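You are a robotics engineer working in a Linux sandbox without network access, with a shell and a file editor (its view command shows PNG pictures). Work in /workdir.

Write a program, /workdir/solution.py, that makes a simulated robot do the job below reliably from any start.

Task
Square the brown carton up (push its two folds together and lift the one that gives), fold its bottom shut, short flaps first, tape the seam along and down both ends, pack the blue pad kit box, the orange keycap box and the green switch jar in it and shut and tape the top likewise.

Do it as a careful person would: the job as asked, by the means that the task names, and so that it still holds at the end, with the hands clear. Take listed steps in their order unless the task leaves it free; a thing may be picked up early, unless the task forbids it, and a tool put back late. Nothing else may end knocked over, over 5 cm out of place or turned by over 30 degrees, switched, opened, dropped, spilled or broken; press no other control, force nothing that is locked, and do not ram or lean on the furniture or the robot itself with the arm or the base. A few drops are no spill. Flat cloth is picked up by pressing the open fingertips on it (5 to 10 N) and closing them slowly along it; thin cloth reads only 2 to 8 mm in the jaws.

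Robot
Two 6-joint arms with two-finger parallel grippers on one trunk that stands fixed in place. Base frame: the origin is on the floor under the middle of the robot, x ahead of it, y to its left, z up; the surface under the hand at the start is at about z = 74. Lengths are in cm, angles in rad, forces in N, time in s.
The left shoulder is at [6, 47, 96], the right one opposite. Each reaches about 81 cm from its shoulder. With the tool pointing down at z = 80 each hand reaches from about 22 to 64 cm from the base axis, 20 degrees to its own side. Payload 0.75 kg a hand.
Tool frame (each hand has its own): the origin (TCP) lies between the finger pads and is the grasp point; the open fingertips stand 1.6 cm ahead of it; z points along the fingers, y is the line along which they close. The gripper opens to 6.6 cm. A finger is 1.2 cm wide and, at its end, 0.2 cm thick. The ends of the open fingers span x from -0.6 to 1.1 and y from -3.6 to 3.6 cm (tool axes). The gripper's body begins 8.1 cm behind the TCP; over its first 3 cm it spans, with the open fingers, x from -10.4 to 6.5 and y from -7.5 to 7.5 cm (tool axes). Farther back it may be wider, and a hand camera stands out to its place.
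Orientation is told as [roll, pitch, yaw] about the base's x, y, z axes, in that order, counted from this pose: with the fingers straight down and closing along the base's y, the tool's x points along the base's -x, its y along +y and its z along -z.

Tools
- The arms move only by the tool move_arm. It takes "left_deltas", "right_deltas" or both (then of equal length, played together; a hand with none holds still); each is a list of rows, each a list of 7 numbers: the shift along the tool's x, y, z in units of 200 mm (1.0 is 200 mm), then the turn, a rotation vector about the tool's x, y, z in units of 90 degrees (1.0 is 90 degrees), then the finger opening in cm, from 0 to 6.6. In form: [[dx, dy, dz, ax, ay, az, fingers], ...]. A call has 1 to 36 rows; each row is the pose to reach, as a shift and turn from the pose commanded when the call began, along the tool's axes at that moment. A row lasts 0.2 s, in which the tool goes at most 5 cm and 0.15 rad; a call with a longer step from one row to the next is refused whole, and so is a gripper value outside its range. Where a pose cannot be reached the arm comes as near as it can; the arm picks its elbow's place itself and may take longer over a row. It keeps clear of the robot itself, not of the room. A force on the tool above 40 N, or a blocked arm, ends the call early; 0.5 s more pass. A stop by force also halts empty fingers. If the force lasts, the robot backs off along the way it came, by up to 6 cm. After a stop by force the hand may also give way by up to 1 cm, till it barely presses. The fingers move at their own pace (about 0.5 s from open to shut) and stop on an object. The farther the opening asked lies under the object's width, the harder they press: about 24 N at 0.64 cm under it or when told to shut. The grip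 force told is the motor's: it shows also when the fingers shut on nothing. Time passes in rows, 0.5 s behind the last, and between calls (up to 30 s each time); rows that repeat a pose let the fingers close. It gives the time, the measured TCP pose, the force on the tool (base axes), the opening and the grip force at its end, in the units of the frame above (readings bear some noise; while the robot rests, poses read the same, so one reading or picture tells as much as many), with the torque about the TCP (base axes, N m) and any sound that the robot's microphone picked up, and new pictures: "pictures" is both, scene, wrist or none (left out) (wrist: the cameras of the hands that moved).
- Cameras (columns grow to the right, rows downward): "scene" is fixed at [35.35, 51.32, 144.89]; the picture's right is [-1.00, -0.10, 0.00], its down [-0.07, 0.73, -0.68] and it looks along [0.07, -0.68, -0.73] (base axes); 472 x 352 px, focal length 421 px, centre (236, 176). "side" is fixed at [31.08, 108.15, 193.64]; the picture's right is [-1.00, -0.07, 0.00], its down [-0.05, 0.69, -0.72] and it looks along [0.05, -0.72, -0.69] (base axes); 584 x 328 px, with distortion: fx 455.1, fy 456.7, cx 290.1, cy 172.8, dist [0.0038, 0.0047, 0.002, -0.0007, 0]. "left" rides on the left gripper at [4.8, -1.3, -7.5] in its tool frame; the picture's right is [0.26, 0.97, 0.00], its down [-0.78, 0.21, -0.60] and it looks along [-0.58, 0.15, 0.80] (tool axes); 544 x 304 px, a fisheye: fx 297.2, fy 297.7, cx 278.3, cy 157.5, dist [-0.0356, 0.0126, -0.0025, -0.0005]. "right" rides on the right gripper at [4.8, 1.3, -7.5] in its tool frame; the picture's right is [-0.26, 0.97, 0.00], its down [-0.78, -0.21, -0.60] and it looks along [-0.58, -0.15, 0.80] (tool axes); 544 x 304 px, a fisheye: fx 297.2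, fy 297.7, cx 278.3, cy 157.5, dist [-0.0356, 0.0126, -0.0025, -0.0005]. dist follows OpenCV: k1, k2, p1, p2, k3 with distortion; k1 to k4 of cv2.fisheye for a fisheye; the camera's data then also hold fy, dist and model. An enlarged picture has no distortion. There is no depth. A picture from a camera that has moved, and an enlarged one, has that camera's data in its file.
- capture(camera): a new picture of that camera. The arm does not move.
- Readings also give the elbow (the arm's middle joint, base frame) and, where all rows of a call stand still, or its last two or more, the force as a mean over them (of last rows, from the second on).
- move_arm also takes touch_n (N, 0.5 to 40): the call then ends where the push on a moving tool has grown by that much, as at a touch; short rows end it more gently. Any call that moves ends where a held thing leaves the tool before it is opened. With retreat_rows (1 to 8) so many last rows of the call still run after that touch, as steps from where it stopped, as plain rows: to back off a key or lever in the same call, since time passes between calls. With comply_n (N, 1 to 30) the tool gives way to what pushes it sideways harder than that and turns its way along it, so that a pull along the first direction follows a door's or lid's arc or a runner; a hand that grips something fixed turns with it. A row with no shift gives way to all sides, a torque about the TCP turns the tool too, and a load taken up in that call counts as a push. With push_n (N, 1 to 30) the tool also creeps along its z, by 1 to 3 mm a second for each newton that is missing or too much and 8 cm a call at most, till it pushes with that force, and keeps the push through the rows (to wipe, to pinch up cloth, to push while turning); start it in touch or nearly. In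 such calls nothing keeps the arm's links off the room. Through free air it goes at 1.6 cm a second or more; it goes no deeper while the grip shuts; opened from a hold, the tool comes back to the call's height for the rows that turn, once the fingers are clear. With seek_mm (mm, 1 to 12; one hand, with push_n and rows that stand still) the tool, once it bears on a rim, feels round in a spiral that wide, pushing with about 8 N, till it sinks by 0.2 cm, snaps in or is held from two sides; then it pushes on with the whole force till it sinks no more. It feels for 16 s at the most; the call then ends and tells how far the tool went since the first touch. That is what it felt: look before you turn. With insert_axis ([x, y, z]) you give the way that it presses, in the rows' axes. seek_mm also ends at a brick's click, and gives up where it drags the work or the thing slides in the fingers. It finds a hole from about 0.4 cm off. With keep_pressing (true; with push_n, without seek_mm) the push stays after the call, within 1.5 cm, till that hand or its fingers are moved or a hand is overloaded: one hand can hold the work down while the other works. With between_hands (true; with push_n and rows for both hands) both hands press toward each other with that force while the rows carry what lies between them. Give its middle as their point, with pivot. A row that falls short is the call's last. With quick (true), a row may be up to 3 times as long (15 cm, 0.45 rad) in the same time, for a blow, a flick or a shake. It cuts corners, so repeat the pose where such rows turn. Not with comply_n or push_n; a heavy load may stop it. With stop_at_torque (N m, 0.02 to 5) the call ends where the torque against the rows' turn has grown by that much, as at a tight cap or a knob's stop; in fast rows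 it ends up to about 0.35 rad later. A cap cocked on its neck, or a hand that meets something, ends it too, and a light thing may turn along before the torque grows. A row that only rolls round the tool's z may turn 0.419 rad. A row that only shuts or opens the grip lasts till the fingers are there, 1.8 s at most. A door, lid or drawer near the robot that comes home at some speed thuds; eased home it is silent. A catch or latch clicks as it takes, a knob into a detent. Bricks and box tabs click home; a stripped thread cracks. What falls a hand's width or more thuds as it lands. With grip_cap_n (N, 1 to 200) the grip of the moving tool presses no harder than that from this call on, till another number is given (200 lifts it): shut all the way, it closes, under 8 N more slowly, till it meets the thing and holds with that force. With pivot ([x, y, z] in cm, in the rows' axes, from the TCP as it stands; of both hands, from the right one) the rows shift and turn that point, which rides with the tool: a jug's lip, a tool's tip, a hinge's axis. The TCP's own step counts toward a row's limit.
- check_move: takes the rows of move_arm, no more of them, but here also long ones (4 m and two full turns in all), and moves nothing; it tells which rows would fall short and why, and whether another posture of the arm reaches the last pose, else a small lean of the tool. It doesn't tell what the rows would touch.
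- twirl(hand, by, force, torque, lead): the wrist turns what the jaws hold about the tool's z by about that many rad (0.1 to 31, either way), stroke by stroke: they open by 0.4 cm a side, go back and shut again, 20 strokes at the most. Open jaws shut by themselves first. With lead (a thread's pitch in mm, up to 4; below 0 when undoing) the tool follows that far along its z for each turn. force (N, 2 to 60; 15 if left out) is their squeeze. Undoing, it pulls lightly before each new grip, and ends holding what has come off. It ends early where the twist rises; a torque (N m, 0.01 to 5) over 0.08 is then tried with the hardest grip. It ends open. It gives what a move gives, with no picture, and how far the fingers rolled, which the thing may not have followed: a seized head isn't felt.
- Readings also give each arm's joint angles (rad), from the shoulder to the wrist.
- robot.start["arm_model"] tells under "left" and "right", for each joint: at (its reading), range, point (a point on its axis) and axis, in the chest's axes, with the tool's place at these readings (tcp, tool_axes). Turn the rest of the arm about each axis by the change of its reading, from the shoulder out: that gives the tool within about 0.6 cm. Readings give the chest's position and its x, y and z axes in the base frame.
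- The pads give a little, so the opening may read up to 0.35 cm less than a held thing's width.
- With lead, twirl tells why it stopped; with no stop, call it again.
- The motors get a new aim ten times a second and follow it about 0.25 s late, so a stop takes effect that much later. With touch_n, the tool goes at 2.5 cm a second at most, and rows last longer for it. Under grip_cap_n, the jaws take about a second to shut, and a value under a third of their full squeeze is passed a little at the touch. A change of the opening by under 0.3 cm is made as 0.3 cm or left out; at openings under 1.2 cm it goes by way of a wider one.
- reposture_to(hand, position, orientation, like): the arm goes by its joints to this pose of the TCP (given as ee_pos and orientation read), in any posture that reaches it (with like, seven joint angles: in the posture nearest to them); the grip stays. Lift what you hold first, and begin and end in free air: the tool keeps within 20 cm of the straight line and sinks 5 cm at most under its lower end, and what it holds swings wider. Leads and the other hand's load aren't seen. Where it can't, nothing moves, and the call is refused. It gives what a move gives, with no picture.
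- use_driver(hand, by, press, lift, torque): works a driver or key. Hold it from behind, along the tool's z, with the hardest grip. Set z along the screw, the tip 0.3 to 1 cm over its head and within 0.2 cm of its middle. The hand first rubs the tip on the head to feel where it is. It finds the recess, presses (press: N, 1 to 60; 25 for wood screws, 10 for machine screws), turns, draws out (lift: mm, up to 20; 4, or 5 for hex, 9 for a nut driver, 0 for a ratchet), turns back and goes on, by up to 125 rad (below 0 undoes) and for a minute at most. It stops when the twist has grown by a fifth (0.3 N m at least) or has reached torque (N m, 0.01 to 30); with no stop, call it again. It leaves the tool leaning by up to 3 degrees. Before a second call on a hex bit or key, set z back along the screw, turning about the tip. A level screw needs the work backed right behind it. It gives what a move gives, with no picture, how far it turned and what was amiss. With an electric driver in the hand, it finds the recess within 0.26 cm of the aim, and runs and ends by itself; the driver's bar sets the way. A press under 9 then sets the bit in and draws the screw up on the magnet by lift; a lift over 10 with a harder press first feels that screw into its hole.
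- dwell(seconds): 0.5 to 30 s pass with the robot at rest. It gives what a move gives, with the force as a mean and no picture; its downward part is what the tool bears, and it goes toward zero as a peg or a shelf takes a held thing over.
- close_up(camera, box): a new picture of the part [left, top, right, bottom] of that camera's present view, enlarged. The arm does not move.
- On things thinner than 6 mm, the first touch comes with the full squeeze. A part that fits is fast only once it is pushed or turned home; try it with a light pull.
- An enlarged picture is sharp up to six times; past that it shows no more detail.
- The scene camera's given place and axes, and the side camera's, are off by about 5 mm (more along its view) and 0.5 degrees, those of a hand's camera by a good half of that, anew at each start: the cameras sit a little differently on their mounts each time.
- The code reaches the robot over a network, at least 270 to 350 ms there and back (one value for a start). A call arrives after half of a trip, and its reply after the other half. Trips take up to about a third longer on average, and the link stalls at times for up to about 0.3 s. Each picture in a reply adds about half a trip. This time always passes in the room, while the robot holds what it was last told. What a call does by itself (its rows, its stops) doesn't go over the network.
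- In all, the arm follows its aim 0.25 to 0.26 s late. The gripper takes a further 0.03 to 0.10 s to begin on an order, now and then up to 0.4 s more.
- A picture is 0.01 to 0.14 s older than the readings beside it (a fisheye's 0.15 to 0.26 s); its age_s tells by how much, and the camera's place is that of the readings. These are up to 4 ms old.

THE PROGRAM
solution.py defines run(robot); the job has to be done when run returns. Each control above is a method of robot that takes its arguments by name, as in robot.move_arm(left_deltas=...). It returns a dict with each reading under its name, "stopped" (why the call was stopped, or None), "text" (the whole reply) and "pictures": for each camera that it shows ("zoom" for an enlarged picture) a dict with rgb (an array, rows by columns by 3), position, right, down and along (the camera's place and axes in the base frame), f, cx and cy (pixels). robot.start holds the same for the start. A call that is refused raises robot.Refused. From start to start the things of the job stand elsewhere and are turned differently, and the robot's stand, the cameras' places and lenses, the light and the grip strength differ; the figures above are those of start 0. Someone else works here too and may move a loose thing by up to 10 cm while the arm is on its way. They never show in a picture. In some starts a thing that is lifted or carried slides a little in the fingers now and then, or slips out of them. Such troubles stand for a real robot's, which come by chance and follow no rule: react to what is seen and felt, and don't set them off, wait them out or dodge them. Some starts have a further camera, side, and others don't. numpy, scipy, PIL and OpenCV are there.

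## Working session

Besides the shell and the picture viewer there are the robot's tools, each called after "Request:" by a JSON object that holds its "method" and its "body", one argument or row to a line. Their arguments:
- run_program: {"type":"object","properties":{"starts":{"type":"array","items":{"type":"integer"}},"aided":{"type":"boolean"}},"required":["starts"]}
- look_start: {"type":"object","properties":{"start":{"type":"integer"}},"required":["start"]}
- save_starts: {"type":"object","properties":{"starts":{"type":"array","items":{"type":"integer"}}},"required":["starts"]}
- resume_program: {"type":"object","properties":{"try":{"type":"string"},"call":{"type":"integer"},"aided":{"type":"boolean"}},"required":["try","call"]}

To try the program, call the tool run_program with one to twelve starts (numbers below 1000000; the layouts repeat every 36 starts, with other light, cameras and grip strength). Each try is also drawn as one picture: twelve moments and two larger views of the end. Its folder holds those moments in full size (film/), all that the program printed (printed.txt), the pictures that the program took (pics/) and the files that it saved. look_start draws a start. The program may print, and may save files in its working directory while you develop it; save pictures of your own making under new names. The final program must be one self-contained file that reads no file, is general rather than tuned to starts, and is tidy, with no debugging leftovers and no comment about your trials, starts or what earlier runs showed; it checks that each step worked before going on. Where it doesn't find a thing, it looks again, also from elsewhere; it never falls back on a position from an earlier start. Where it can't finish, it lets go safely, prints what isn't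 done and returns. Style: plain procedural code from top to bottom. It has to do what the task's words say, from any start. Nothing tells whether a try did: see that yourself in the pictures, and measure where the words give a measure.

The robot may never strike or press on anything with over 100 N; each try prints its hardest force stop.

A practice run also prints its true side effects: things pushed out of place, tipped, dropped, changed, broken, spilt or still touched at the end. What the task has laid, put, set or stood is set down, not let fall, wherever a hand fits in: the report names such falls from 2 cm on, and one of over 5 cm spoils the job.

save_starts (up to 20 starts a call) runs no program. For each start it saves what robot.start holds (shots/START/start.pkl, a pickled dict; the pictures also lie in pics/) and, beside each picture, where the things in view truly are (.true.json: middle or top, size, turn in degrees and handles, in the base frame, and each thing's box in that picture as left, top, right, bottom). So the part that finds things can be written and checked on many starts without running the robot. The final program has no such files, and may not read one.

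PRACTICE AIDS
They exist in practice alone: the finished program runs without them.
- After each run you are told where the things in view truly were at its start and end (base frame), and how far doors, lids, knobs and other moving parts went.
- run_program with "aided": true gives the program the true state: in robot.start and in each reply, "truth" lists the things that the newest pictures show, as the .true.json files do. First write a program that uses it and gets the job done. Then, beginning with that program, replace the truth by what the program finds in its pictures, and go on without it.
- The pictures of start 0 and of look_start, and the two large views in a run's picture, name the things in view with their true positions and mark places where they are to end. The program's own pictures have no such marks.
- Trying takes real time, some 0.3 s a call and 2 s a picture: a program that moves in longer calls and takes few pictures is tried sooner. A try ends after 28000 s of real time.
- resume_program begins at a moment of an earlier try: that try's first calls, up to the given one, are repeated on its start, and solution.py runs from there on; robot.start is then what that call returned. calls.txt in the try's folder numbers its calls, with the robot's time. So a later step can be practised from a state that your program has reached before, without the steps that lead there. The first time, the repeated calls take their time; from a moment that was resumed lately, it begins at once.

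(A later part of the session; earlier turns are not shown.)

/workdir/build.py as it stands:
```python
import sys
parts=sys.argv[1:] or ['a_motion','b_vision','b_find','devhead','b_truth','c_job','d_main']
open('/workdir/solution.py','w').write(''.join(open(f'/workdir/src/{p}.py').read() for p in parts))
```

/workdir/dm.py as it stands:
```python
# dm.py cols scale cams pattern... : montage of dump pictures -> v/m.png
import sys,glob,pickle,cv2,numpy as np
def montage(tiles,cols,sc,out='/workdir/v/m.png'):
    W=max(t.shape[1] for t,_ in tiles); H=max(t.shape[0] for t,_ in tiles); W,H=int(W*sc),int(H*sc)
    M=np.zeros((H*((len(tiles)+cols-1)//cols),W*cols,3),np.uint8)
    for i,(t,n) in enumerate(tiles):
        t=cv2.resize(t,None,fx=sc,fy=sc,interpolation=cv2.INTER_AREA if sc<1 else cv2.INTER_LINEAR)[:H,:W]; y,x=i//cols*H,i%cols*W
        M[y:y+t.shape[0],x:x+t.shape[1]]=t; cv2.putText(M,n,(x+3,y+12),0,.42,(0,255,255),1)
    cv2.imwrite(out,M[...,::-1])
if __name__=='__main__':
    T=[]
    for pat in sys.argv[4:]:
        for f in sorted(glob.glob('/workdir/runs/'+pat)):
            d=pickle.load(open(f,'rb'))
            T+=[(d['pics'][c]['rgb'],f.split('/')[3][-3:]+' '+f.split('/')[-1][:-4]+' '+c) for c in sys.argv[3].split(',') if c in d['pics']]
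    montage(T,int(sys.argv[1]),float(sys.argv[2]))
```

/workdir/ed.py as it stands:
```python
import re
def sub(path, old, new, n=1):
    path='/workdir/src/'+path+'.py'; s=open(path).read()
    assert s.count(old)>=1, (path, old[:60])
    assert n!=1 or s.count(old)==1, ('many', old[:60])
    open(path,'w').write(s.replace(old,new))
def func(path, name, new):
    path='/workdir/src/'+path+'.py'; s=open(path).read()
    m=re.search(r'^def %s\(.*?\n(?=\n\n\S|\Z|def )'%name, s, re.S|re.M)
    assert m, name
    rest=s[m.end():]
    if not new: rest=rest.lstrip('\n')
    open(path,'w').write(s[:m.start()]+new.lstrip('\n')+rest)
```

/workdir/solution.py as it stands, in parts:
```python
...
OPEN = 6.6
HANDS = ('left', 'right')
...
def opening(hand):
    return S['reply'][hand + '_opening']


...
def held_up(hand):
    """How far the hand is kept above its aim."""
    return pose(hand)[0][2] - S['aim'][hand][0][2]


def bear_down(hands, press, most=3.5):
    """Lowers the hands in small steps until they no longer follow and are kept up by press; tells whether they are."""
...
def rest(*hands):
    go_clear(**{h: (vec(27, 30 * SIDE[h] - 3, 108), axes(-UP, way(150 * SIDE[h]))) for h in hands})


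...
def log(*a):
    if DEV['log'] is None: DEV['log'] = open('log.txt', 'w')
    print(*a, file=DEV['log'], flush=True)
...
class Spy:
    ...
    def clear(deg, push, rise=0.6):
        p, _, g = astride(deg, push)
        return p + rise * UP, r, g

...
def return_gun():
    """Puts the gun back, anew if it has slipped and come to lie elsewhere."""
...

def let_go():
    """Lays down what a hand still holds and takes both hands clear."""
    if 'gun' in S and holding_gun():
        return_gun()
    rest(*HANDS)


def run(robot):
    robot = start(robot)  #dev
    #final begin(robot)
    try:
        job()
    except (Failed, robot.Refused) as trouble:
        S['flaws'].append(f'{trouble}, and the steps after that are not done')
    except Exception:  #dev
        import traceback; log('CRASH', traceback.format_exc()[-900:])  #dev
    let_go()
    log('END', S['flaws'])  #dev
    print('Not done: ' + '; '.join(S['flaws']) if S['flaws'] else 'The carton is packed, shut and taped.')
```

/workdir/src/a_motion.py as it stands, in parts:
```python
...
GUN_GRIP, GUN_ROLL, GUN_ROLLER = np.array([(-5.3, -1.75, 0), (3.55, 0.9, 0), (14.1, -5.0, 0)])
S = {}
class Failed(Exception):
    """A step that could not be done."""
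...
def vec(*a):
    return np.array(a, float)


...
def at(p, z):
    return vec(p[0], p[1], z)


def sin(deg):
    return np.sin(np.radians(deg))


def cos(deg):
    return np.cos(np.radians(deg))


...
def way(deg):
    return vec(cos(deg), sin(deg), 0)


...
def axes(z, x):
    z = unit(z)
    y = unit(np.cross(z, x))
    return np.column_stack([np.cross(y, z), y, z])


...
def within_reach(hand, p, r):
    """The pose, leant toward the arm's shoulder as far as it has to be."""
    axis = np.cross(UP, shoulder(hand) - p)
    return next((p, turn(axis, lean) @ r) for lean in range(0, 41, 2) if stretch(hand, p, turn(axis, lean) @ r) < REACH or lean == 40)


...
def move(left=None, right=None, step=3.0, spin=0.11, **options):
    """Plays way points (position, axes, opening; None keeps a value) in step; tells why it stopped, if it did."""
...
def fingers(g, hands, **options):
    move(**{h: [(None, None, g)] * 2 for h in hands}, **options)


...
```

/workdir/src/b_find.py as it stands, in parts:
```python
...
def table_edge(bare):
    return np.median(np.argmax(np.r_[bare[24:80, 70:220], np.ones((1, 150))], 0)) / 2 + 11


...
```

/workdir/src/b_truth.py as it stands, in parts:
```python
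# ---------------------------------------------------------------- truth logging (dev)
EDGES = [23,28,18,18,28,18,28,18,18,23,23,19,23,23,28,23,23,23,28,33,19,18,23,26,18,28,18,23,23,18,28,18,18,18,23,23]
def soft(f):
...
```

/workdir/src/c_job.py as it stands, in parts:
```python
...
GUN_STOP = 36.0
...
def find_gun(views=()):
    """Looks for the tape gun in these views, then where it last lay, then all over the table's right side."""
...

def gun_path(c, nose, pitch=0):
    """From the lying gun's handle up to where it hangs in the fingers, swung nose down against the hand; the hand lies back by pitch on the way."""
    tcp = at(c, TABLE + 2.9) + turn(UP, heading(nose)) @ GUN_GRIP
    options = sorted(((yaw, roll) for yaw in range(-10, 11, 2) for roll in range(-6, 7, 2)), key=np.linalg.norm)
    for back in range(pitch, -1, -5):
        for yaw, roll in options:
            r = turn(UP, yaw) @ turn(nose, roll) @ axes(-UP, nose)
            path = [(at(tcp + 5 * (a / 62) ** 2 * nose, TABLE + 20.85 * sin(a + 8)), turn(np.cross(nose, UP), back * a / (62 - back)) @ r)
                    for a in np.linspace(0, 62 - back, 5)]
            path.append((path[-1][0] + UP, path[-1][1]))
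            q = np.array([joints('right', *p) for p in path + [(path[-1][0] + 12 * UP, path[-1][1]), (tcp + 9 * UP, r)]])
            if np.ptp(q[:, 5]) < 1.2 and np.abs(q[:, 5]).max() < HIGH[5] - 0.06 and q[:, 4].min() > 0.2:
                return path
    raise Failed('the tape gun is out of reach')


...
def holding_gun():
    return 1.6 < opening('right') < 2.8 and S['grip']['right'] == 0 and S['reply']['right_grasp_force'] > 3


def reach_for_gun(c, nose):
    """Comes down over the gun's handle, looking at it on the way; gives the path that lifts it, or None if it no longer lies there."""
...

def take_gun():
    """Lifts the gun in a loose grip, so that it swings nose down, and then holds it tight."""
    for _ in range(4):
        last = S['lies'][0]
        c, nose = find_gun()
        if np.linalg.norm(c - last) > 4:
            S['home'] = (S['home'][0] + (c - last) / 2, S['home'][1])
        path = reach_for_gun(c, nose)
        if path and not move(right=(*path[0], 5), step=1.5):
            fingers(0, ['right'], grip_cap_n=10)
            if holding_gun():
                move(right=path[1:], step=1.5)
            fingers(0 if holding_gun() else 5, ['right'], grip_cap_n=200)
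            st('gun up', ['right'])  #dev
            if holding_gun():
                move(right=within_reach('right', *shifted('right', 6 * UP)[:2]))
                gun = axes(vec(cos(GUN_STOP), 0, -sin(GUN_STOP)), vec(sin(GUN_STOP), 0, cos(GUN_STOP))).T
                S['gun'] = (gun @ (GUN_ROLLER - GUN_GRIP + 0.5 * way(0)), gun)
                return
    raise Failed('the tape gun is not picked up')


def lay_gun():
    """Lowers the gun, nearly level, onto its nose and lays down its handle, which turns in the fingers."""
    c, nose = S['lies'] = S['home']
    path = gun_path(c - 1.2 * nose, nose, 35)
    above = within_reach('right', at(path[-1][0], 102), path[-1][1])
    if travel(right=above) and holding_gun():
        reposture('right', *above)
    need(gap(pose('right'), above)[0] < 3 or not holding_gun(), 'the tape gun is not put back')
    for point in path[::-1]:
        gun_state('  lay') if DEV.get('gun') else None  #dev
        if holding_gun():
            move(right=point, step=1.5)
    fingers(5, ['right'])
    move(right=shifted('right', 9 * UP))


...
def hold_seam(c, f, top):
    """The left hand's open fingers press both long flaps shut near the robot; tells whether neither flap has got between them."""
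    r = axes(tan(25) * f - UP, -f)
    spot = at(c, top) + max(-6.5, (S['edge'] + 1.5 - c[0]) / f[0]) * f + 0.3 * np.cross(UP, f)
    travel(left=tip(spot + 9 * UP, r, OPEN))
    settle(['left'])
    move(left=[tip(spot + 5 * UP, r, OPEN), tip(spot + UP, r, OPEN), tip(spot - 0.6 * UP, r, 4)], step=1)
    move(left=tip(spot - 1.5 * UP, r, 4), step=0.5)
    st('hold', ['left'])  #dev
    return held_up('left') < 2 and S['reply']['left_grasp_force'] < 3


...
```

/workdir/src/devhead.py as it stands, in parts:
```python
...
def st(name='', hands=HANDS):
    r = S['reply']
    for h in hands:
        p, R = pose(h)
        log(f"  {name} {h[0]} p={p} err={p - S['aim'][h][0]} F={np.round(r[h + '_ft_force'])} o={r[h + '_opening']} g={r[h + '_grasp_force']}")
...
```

```bash
cd /workdir; cat > /tmp/e.py <<'E'
from ed import *
sub('b_find',"return np.median(np.argmax(np.r_[bare[24:80, 70:220], np.ones((1, 150))], 0)) / 2 + 11","return np.percentile(np.argmax(np.r_[bare[24:80, 50:230], np.ones((1, 180))], 0), 15) / 2 + 11.3")
sub('b_truth',"19,18,23,26,18","19,18,23,18,18")
E
PYTHONPATH=. python3 /tmp/e.py; sed -n '/== ready call 5[0-9][0-9]/,$p' runs/082_start169/log.txt | sed -E "s/array//g; s/ +/ /g" | cut -c1-150 | head -30; ls runs/082_start169 runs/082_start169/film; ls runs/082_start169/data | sort -n | tail -12 | tr '\n' ' '; python3 dm.py 3 0.8 right '082_start169/data/3[7-9]_*.pkl' '082_start169/data/4[0-2]_*.pkl'
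```

```text
== ready call 560 t=832
 #34 gun (([ 55.1, -52.8]), 11) err [-0.3 0.1] -1
 #35 gun (([ 55.7, -52.4]), 9) err [0.3 0.5] -3
 #36 gun (([ 55.6, -52.9]), 9) err [ 0.2 -0. ] -3
 TEXT 586 stopped in row 15 (right hand): the held thing left the tool; the commanded pose is now the measured one
 STOPPED 586 stopped in row 15 (right hand): the held thing left the tool; the commanded pose is now the measured one
 gun up r p=[ 55.3 -54.5 94.5] err=[0. 0. 0.] F=[ 2. -1. 0.] o=4.99 g=0.0
 #39 gun (([ 42.4, -58.9]), -11) err [-0.3 -0.5] -17
 #40 gun None [42.7, -58.4, 78.9]
 #43 gun (([ 42.3, -58.9]), -11) err [-0.4 -0.5] -17
 #44 gun None [42.7, -58.4, 78.9]
 #47 gun (([ 42.4, -58.9]), -11) err [-0.3 -0.5] -17
 #48 gun None [42.7, -58.4, 78.9]
END ['the tape gun is not picked up, and the steps after that are not done']
runs/082_start169:
calls.txt
data
film
film.png
log.txt
pics
printed.txt
s01_closed.png
solution.py
state

runs/082_start169/film:
00_0s.png
01_151s.png
02_370s.png
03_514s.png
04_611s.png
05_685s.png
06_792s.png
07_844s.png
08_892s.png
09_922s.png
10_962s.png
11_1000s.png
37_find_gun.pkl 38_find_gun.pkl 39_find_gun.pkl 40_reach_for_gun.pkl 41_find_gun.pkl 42_find_gun.pkl 43_find_gun.pkl 44_reach_for_gun.pkl 45_find_gun.pkl 46_find_gun.pkl 47_find_gun.pkl 48_reach_for_gun.pkl 
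```

View /workdir/v/m.png

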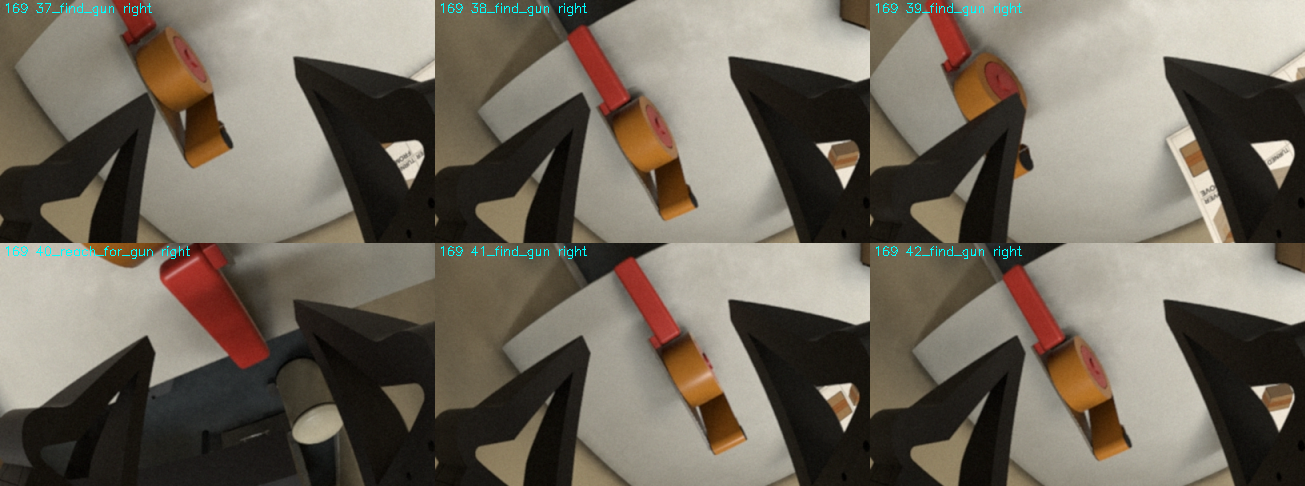

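```bash
cd /workdir; export OMP_NUM_THREADS=1 OPENBLAS_NUM_THREADS=1; cat > /tmp/e.py <<'E'
from ed import *
sub('c_job','''def gun_path(c, nose, pitch=0):
    """From the lying gun's handle up to where it hangs in the fingers, swung nose down against the hand; the hand lies back by pitch on the way."""''','''def gun_path(c, nose):
    """From the lying gun's handle up to where it has swung against the hand, which lies back on the way to keep the gun nearly level."""''')
sub('c_job',"for back in range(pitch, -1, -5):","for back in range(35, -1, -5):")
sub('c_job',"gun_path(c - 1.2 * nose, nose, 35)","gun_path(c - 1.2 * nose, nose)")
func('c_job','take_gun','''def take_gun():
    """Lifts the gun's handle in a loose grip, so that it swings against the hand, and then holds it tight."""
    for _ in range(5):
        last = S['lies'][0]
        c, nose = find_gun()
        if np.linalg.norm(c - last) > 4:
            S['home'] = (S['home'][0] + (c - last) / 2, S['home'][1])
        path = reach_for_gun(c, nose)
        if path and not move(right=(*path[0], 5), step=1.5):
            fingers(0, ['right'], grip_cap_n=10)
            if holding_gun():
                move(right=path[1:], step=1.5)
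            fingers(0 if holding_gun() else 5, ['right'], grip_cap_n=200)
            st('gun up', ['right'])  #dev
            if holding_gun():
                move(right=within_reach('right', at(path[-1][0], 102), path[-1][1]))
            if holding_gun():
                gun = axes(vec(cos(GUN_STOP), 0, -sin(GUN_STOP)), vec(sin(GUN_STOP), 0, cos(GUN_STOP))).T
                S['gun'] = (gun @ (GUN_ROLLER - GUN_GRIP + 0.5 * way(0)), gun)
                return
            find_gun()
    raise Failed('the tape gun is not picked up')
''')
E
PYTHONPATH=. python3 /tmp/e.py; python3 build.py; cat dry.py | head -70; cat alld.sh
```

```text
import sys,os,json,glob; sys.path.insert(0,'/workdir'); n=int(sys.argv[1]) if len(sys.argv)>1 else 6
os.makedirs(f'/tmp/dry_start{n}',exist_ok=True); os.chdir(f'/tmp/dry_start{n}')
import solution as M
from solution import *
DEV['log']=sys.stdout
T={t['name']:t for f in glob.glob(f'/workdir/shots/{n}/pics/*.true.json') for t in json.load(open(f))['things']}
class Fake:
    class Refused(Exception): pass
    start=pickle.load(open(f'/workdir/shots/{n}/start.pkl','rb'))
    def __getattr__(s,name):
        def f(**k):
            r=dict(S['reply']); r['stopped']=None; r['text']=''; r['truth']=[]
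            for h in S['aim']:
                p,R=S['aim'][h]; r[h+'_ee_pos']=list(p); r[h+'_orientation']=list(Rot.from_matrix(R@DOWN_AXES.T).as_euler('xyz')); r[h+"_grasp_force"]=20; r[h+'_opening']=max(S['grip'][h],2.2 if h=='right' and sys._getframe(3).f_code.co_name!='flap_push' else 0)
            return r
        return f
for k in ('st','zoom','shot','bear_down'): setattr(M,k,lambda *a,**k:True)
for k in 'note flap_note told_tube told_standing told_item told_gun told_packed told_held gun_note learn'.split(): setattr(M,k,lambda *a:None)
ST={}
l0=M.lead
def lead(h,p,r):
    ST.setdefault(h,[]).append(np.r_[joints(h,p,r),stretch(h,p,r)]); return l0(h,p,r)
M.lead=lead
def mark(n):
    if len(sys.argv)>2: print('--',n,*[f"| {h[0]} d{a[:,6].max():.1f} q3 {abs(a[:,3]).max():.2f} q4 {a[:,4].min():.2f}..{a[:,4].max():.2f} q5 {abs(a[:,5]).max():.2f}" for h,a in ((h,np.array(v)) for h,v in sorted(ST.items()))])
    else: print(n,end=' ')
    ST.clear()
M.mark=mark
ra=M.roller_at
M.holding=lambda n:True
M.look=lambda *c:[{} for _ in c]
M.corrected=lambda v,e:v
M.agreement=lambda *a:0
M.onto_seam=lambda *a:{}
t=T.get('brown carton') or dict(centre=[48.6,-23.3,74],yaw=-118); flat=[at(t['centre'],74),t['yaw']]
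d0=M.drag_flat
def drag(c,u,g,a): r=d0(c,u,g,a); flat[:]=r[0],heading(r[1]); return r
M.drag_flat=drag
TH=[2,2,2,2,2,38,90,90,90]
M.see_tube=lambda *a:(np.r_[flat[0][:2],flat[1],TH.pop(0)],.9,[0]*3)
OFF=[0,vec(2,2,0)]*4
M.see_standing=lambda v,c,f,fl,b,s:(np.r_[(c+(OFF.pop() if OFF else 0))[:2],heading(f),90,fl,b],.9,[0]*3)
M.spot_item=lambda v,k:S['items'].get(k) or (at(T[k]['centre'],74),way(T[k]['yaw']),ITEMS[k])
M.see_item=lambda v,k,*a:S['items'][k]
g=T.get('red tape gun') or dict(centre=[t['centre'][0]+2,t['centre'][1]-37,0],yaw=-10)
M.spot_gun=M.see_gun=lambda *a:(at(g['centre'],74),way(g['yaw']))
B=np.zeros((200,300),np.uint8); B[2*EDGES[n]+2:150,:2*(75+33)]=1
M.bare_table=lambda v:B
IN=set(); p0=M.put_in
M.put_in=lambda k,*a:(IN.add(k),p0(k,*a))
M.shows_inside=lambda v,c,f,k:k in IN
M.see_from_side=lambda v,ro,r,f:((ro,r),.9)
M.onto_side=lambda v,c:(v,.9)
M.best_fit=lambda v,m,c,fits:fits[0]
M.roller_at=lambda *a:(lambda x:(x[0],max(x[1],1.1)))(ra(*a))
M.see_from_front=lambda v,ro,r,f,s:((ro,r),.9)
M.fit=lambda v,m,co,x,*a:(x,.9,[0,0])
CNT=[0]
def tm(*a):
    if sys._getframe(1).f_code.co_name=="turn_over": return [np.zeros(2)]*3
    CNT[0]+=1; return [np.ones(2),np.ones(2),np.ones(2)*(CNT[0]%4 in (3,0))]
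M.tape_marks=tm
if __name__=='__main__': M.run(Fake())
#!/bin/bash
seq 0 35 | xargs -P2 -I{} sh -c "python3 dry.py {} > /tmp/dry_{}.txt 2>&1"
for i in $(seq 0 35); do echo -n "$i[$(grep -o 'aside' /tmp/dry_$i.txt | wc -l)] "; grep -oE 'LIMIT.*|aside.*None|END \[.+\]|Error.*' /tmp/dry_$i.txt | cut -c1-90 | head -3; done
```

```bash
cd /workdir; export OMP_NUM_THREADS=1 OPENBLAS_NUM_THREADS=1; cat > /tmp/e.py <<'E'
from ed import *
sub('c_job',"return held_up('left') < 2 and S['reply']['left_grasp_force'] < 3","return held_up('left') < 2")
func('d_main','let_go','''def let_go():
    """Puts the tape gun back, sets down whatever else a hand still holds, and takes both hands clear."""
    try:
        if 'gun' in S and holding_gun():
            return_gun()
    except Failed as trouble:
        S['flaws'].append(str(trouble))
    for h in HANDS:
        if S['grip'][h] == 0 and opening(h) > 0.2:
            bear_down([h], 0.5, 30)
            fingers(OPEN, [h], grip_cap_n=200)
    rest(*HANDS)
''')
sub('d_main',"""    except (Failed, robot.Refused) as trouble:
        S['flaws'].append(f'{trouble}, and the steps after that are not done')
    except Exception:  #dev
        import traceback; log('CRASH', traceback.format_exc()[-900:])  #dev
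""","""    except Exception as trouble:
        import traceback; isinstance(trouble, Failed) or log('CRASH', traceback.format_exc()[-900:])  #dev
        S['flaws'].append(f'{trouble}, and the steps after that are not done')
""")
E
PYTHONPATH=. python3 /tmp/e.py; python3 build.py; sed -i 's/^M.onto_side=.*/M.onto_side=lambda v,c:(v,.9); M.onto_carton=lambda v,c:v/' dry.py; ./alld.sh 2>&1 | tr '\n' ' ' | cut -c1-2500
cat > final.py <<'E'
import re
src=''.join(open(f'/workdir/src/{p}.py').read() for p in ('a_motion','b_vision','b_find','c_job','d_main'))
out=''.join(l.replace('#final ','') for l in src.splitlines(True) if not l.rstrip().endswith('#dev'))
open('/workdir/solution.py','w').write(out); print(len(out.splitlines()),'lines')
E
```

```text
0[3] LIMIT 234 right [5] [ 36.1 -52.8  90.9] [-0.24, -0.03, 2.14, 0.08, 1.04, 3.0] 34.1 LIMIT 286 right [5] [ 34.9 -52.6  91.1] [-0.24, -0.07, 2.18, 0.08, 1.04, 3.0] 33.1 LIMIT 324 right [5] [ 36.1 -52.8  90.9] [-0.24, -0.03, 2.14, 0.08, 1.04, 3.0] 34.1 1[3] 2[3] 3[3] LIMIT 266 right [5] [ 33.1 -55.2  93.7] [-0.24, -0.15, 2.17, -0.08, 1.13, -3.0] 33.4 LIMIT 354 right [5] [ 33.1 -55.2  93.7] [-0.24, -0.15, 2.17, -0.08, 1.13, -3.0] 33.4 LIMIT 559 right [5] [ 33.1 -55.2  93.7] [-0.24, -0.15, 2.17, -0.08, 1.13, -3.0] 33.4 4[3] 5[3] 6[1] 7[3] 8[3] 9[2] 10[3] 11[3] 12[3] 13[3] 14[2] 15[2] 16[3] LIMIT 284 right [5] [ 37.2 -52.3  98.8] [-0.12, -0.11, 1.93, -0.07, 1.32, -3.0] 39.1 LIMIT 372 right [5] [ 37.2 -52.3  98.8] [-0.12, -0.11, 1.93, -0.07, 1.32, -3.0] 39.1 LIMIT 577 right [5] [ 37.2 -52.3  98.8] [-0.12, -0.11, 1.93, -0.07, 1.32, -3.0] 39.1 17[2] 18[3] LIMIT 233 right [5] [ 46.9 -53.9  90.9] [-0.12, 0.29, 1.7, -0.11, 1.16, -3.0] 44.1 LIMIT 321 right [5] [ 46.9 -53.9  90.9] [-0.12, 0.29, 1.7, -0.11, 1.16, -3.0] 44.1 LIMIT 525 right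 [5] [ 46.9 -53.9  90.9] [-0.12, 0.29, 1.7, -0.11, 1.16, -3.0] 44.1 19[3] 20[3] 21[4] 22[3] 23[3] LIMIT 284 right [5] [ 34.3 -50.   96.2] [-0.08, -0.18, 2.11, -0.04, 1.22, -3.0] 35.0 LIMIT 372 right [5] [ 34.3 -50.   96.2] [-0.08, -0.18, 2.11, -0.04, 1.22, -3.0] 35.0 LIMIT 577 right [5] [ 34.3 -50.   96.2] [-0.08, -0.18, 2.11, -0.04, 1.22, -3.0] 35.0 24[3] 25[3] 26[3] 27[3] 28[1] 29[3] 30[3] LIMIT 283 right [5] [ 42.6 -51.6  96.2] [-0.07, 0.09, 1.8, -0.11, 1.27, -3.0] 42.2 LIMIT 371 right [5] [ 42.6 -51.6  96.2] [-0.07, 0.09, 1.8, -0.11, 1.27, -3.0] 42.2 LIMIT 575 right [5] [ 42.6 -51.6  96.2] [-0.07, 0.09, 1.8, -0.11, 1.27, -3.0] 42.2 31[3] LIMIT 0 left ['far'] [ 28.8   2.  107.3] [1.1, 0.62, 0.6, 0.0, 1.92, 1.1] 59.4 32[2] 33[3] 34[3] 35[3] LIMIT 286 right [5] [ 40.4 -54.2  93.7] [-0.25, 0.06, 1.92, 0.08, 1.17, 3.01] 39.4 LIMIT 376 right [5] [ 40.4 -54.2  93.7] [-0.25, 0.06, 1.92, 0.08, 1.17, 3.01] 39.4 LIMIT 583 right [5] [ 40.4 -54.2  93.7] [-0.25, 0.06, 1.92, 0.08, 1.17, 3.01] 39.4 
```

```bash
cd /workdir && ls && wc -l src/*.py solution.py && python3 build.py && wc -l solution.py
```

```text
__pycache__
alld.sh
build.py
calib.py
cstat.py
dev.py
dg.sh
dm.py
dry.py
e1.py
e2.py
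e3.py
ed.py
final.py
last.sh
lg.sh
lib.py
mont.py
pics
rect.py
reg.py
runs
scan.py
search.py
search2.py
search3.py
shots
snd.py
solution.py
src
start0
t1.py
t10.py
t11.py
t12.py
t13.py
t14.py
t15.py
t16.py
t17.py
t18.py
t19.py
t2.py
t20.py
t21.py
t22.py
t23.py
t24.py
t25.py
t3.py
t30.py
t31.py
t32.py
t33.py
t34.py
t4.py
t40.py
t41.py
t5.py
t50.py
t51.py
t52.py
t53.py
t54.py
t55.py
t56.py
t57.py
t58.py
t59.py
t6.py
t7.py
t8.py
t9.py
t9b.py
topview.py
tp.sh
v
vt.py
   299 src/a_motion.py
   319 src/b_find.py
   154 src/b_truth.py
   246 src/b_vision.py
  1027 src/c_job.py
    44 src/d_main.py
    72 src/devhead.py
    21 src/t_probe.py
    18 src/t_x.py
  2161 solution.py
  4361 total
2161 solution.py
```

Request:
{"method": "run_program", "body": {
  "starts": [170,171,172,173,174,175,176,177,178,179,165,169],
  "aided": true
}}

```text
start 170: the program ran to its end; ended at 2474 s after 1600 calls; force stops 0; side effects: none; picture: runs/083_start170/film.png
truly, at the start (base frame, cm): brown carton middle [33.5, -1.1, 74.2], turned -70.0 degrees; blue pad kit box middle [27.6, 18.2, 75.9], turned 156.0 degrees; brown carton inside top [29.3, -2.6, 81.8], turned -70.0 degrees; orange keycap box middle [39.3, 23.5, 75.3], turned -93.0 degrees; green switch jar middle [46.9, 19.3, 76.2], turned -95.0 degrees; brown carton front bottom flap middle [25.1, -4.1, 74.2], turned to 0.0 degrees (shut 90.0, open 0.0); brown carton left bottom flap middle [24.3, -0.7, 74.8], turned to 0.0 degrees (shut 90.0, open 0.0); brown carton back bottom flap middle [30.3, -18.2, 75.1], turned to 0.0 degrees (shut 90.0, open 0.0); brown carton left wall middle [32.3, 2.2, 74.8], turned to 2.0 degrees (shut 90.0, open 0.0); brown carton back wall middle [38.6, -15.2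, 75.1], turned to 178.0 degrees (shut 90.0, open 0.0); brown carton right bottom flap middle [31.8, -21.4, 74.4], turned to -0.0 degrees (shut 90.0, open 0.0); brown carton right wall middle [39.8, -18.5, 74.4], turned to 2.0 degrees (shut 90.0, open 0.0); green plug middle [38.4, 48.5, 74.5], turned -90.0 degrees; brown carton left top flap middle [40.3, 5.1, 74.8], turned to 0.0 degrees (shut 90.0, open 0.0); brown carton front top flap middle [41.8, 2.0, 74.2], turned to 0.0 degrees (shut 90.0, open 0.0); brown carton back top flap middle [47.0, -12.1, 75.1], turned to 0.0 degrees (shut 90.0, open 0.0)
truly, at the end (base frame, cm): brown carton middle [39.0, 5.0, 79.2], turned -16.0 degrees; brown carton left top flap middle [29.7, -0.3, 83.9], turned to 90.0 degrees (shut 90.0, open 0.0); brown carton front top flap middle [37.9, 1.4, 84.3], turned to 90.3 degrees (shut 90.0, open 0.0); brown carton back top flap middle [35.6, -6.0, 84.3], turned to 90.3 degrees (shut 90.0, open 0.0); brown carton back wall middle [34.5, -9.7, 79.2], turned to 89.6 degrees (shut 90.0, open 0.0); red tape gun middle [38.7, -48.1, 76.9], turned -32.0 degrees; brown carton left wall middle [26.0, 0.8, 79.2], turned to 90.4 degrees (shut 90.0, open 0.0); brown carton right top flap middle [43.8, -4.4, 83.9], turned to 90.0 degrees (shut 90.0, open 0.0); green plug middle [38.4, 48.5, 74.5], turned -90.0 degrees; green cable middle [28.8, 53.5, 74.3]; brown carton back bottom flap middle [35.6, -6.0, 74.2], turned to 90.0 degrees (shut 90.0, open 0.0)
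truly, parts that move: brown carton front bottom flap turns from 90 (shut) to 0 (open) degrees: 0 at the start, -7.6 to 90.4 on the way, 90 at the end; brown carton left bottom flap turns from 90 (shut) to 0 (open) degrees: 0 at the start, 0 to 148.3 on the way, 89.7 at the end; brown carton back bottom flap turns from 90 (shut) to 0 (open) degrees: 0 at the start, -6.8 to 90.4 on the way, 90 at the end; brown carton left wall turns from 90 (shut) to 0 (open) degrees: 2 at the start, 2 to 135 on the way, 90.4 at the end; brown carton back wall turns from 90 (shut) to 0 (open) degrees: 178 at the start, 45 to 178 on the way, 89.6 at the end; brown carton right bottom flap turns from 90 (shut) to 0 (open) degrees: -0 at the start, -0 to 152.1 on the way, 89.7 at the end; brown carton right wall turns from 90 (shut) to 0 (open) degrees: 2 at the start, 2 to 135 on the way, 90.4 at the end; brown carton left top flap turns from 90 (shut) to 0 (open) degrees: 0 at the start, 0 to 143.7 on the way, 90 at the end
The carton is packed, shut and taped.

start 171: the program ran to its end; ended at 2069 s after 1387 calls; force stops 0; side effects: none; picture: runs/083_start171/film.png
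truly, at the start (base frame, cm): brown carton middle [41.9, -18.0, 74.2], turned -88.0 degrees; blue pad kit box middle [36.2, 13.1, 75.9], turned -99.0 degrees; brown carton inside top [37.5, -18.2, 81.8], turned -88.0 degrees; orange keycap box middle [45.4, 4.3, 75.3], turned -103.0 degrees; green switch jar middle [55.3, 9.0, 76.2], turned -90.0 degrees; brown carton left bottom flap middle [33.3, -14.8, 74.8], turned to 0.0 degrees (shut 90.0, open 0.0); brown carton front bottom flap middle [33.1, -18.4, 74.2], turned to 0.0 degrees (shut 90.0, open 0.0); brown carton left wall middle [41.8, -14.5, 74.8], turned to 2.0 degrees (shut 90.0, open 0.0); brown carton back bottom flap middle [33.7, -33.3, 75.1], turned to 0.0 degrees (shut 90.0, open 0.0); brown carton back wall middle [42.5, -33.0, 75.1], turned to 178.0 degrees (shut 90.0, open 0.0); brown carton left top flap middle [50.3, -14.2, 74.8], turned to 0.0 degrees (shut 90.0, open 0.0); brown carton front top flap middle [50.8, -17.7, 74.2], turned to 0.0 degrees (shut 90.0, open 0.0); brown carton right bottom flap middle [34.2, -36.8, 74.4], turned to -0.0 degrees (shut 90.0, open 0.0); brown carton right wall middle [42.7, -36.5, 74.4], turned to 2.0 degrees (shut 90.0, open 0.0); brown carton back top flap middle [51.4, -32.6, 75.1], turned to 0.0 degrees (shut 90.0, open 0.0); brown carton right top flap middle [51.2, -36.2, 74.4], turned to -0.0 degrees (shut 90.0, open 0.0)
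truly, at the end (base frame, cm): brown carton middle [38.9, 6.1, 79.2], turned -17.0 degrees; brown carton left top flap middle [29.6, 1.0, 83.9], turned to 90.0 degrees (shut 90.0, open 0.0); brown carton front top flap middle [37.8, 2.5, 84.3], turned to 90.3 degrees (shut 90.0, open 0.0); brown carton back top flap middle [35.5, -4.9, 84.3], turned to 90.3 degrees (shut 90.0, open 0.0); brown carton left wall middle [25.9, 2.1, 79.2], turned to 89.8 degrees (shut 90.0, open 0.0); brown carton back wall middle [34.3, -8.6, 79.2], turned to 90.2 degrees (shut 90.0, open 0.0); brown carton right top flap middle [43.7, -3.4, 83.9], turned to 90.0 degrees (shut 90.0, open 0.0); red tape gun middle [44.7, -52.1, 76.9], turned -8.0 degrees; brown carton front bottom flap middle [37.8, 2.5, 74.2], turned to 90.0 degrees (shut 90.0, open 0.0)
truly, parts that move: brown carton left bottom flap turns from 90 (shut) to 0 (open) degrees: 0 at the start, 0 to 149.7 on the way, 89.7 at the end; brown carton front bottom flap turns from 90 (shut) to 0 (open) degrees: 0 at the start, -5 to 90.3 on the way, 90 at the end; brown carton left wall turns from 90 (shut) to 0 (open) degrees: 2 at the start, 2 to 135 on the way, 89.8 at the end; brown carton back bottom flap turns from 90 (shut) to 0 (open) degrees: 0 at the start, -5.9 to 90.3 on the way, 90 at the end; brown carton back wall turns from 90 (shut) to 0 (open) degrees: 178 at the start, 45 to 178 on the way, 90.2 at the end; brown carton left top flap turns from 90 (shut) to 0 (open) degrees: 0 at the start, -1.8 to 145 on the way, 90 at the end; brown carton front top flap turns from 90 (shut) to 0 (open) degrees: 0 at the start, -72.6 to 90.3 on the way, 90.3 at the end; brown carton right bottom flap turns from 90 (shut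) to 0 (open) degrees: -0 at the start, -0 to 152.3 on the way, 89.7 at the end
The carton is packed, shut and taped.

start 172: the program ran to its end; ended at 2401 s after 1567 calls; force stops 0; side effects: none; picture: runs/083_start172/film.png
truly, at the start (base frame, cm): brown carton middle [46.4, -6.2, 74.2], turned -106.0 degrees; blue pad kit box middle [32.9, 18.1, 75.9], turned 38.0 degrees; brown carton inside top [42.1, -5.0, 81.8], turned -106.0 degrees; orange keycap box middle [46.5, 24.4, 75.3], turned -93.0 degrees; green switch jar middle [55.3, 18.2, 76.2], turned -100.0 degrees; brown carton back bottom flap middle [33.8, -18.3, 75.1], turned to 0.0 degrees (shut 90.0, open 0.0); brown carton right bottom flap middle [33.2, -21.7, 74.4], turned to -0.0 degrees (shut 90.0, open 0.0); brown carton front bottom flap middle [37.8, -3.8, 74.2], turned to 0.0 degrees (shut 90.0, open 0.0); brown carton back wall middle [42.3, -20.7, 75.1], turned to 178.0 degrees (shut 90.0, open 0.0); brown carton left bottom flap middle [39.2, -0.6, 74.8], turned to 0.0 degrees (shut 90.0, open 0.0); brown carton right wall middle [41.4, -24.1, 74.4], turned to 2.0 degrees (shut 90.0, open 0.0); brown carton left wall middle [47.3, -2.9, 74.8], turned to 2.0 degrees (shut 90.0, open 0.0); brown carton back top flap middle [50.9, -23.1, 75.1], turned to 0.0 degrees (shut 90.0, open 0.0); brown carton right top flap middle [49.5, -26.4, 74.4], turned to -0.0 degrees (shut 90.0, open 0.0); brown carton front top flap middle [54.9, -8.7, 74.2], turned to 0.0 degrees (shut 90.0, open 0.0); brown carton left top flap middle [55.5, -5.2, 74.8], turned to 0.0 degrees (shut 90.0, open 0.0)
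truly, at the end (base frame, cm): brown carton middle [38.0, 6.0, 79.2], turned -18.0 degrees; brown carton left top flap middle [28.7, 0.9, 83.9], turned to 90.0 degrees (shut 90.0, open 0.0); brown carton front top flap middle [36.8, 2.3, 84.3], turned to 90.3 degrees (shut 90.0, open 0.0); brown carton back top flap middle [34.6, -5.1, 84.3], turned to 90.2 degrees (shut 90.0, open 0.0); red tape gun middle [43.4, -44.5, 76.9], turned 17.0 degrees; brown carton left wall middle [25.1, 2.0, 79.2], turned to 89.4 degrees (shut 90.0, open 0.0); brown carton back wall middle [33.5, -8.7, 79.2], turned to 90.6 degrees (shut 90.0, open 0.0); brown carton right top flap middle [42.8, -3.6, 83.9], turned to 90.0 degrees (shut 90.0, open 0.0); green plug middle [43.4, 48.5, 74.5], turned -90.0 degrees; green cable middle [33.8, 53.5, 74.3]; brown carton front bottom flap middle [36.8, 2.3, 74.2], turned to 90.0 degrees (shut 90.0, open 0.0)
truly, parts that move: brown carton back bottom flap turns from 90 (shut) to 0 (open) degrees: 0 at the start, -2.5 to 90.3 on the way, 90 at the end; brown carton right bottom flap turns from 90 (shut) to 0 (open) degrees: -0 at the start, -0 to 151.8 on the way, 89.7 at the end; brown carton front bottom flap turns from 90 (shut) to 0 (open) degrees: 0 at the start, -2.3 to 90.3 on the way, 90 at the end; brown carton back wall turns from 90 (shut) to 0 (open) degrees: 178 at the start, 45 to 178 on the way, 90.6 at the end; brown carton left bottom flap turns from 90 (shut) to 0 (open) degrees: 0 at the start, 0 to 150.9 on the way, 89.7 at the end; brown carton right wall turns from 90 (shut) to 0 (open) degrees: 2 at the start, 2 to 135 on the way, 89.4 at the end; brown carton left wall turns from 90 (shut) to 0 (open) degrees: 2 at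 the start, 2 to 135 on the way, 89.4 at the end; brown carton back top flap turns from 90 (shut) to 0 (open) degrees: 0 at the start, -69.2 to 90.3 on the way, 90.2 at the end
The carton is packed, shut and taped.

start 173: the program ran to its end; ended at 2159 s after 1456 calls; force stops 0; side effects: none; picture: runs/083_start173/film.png
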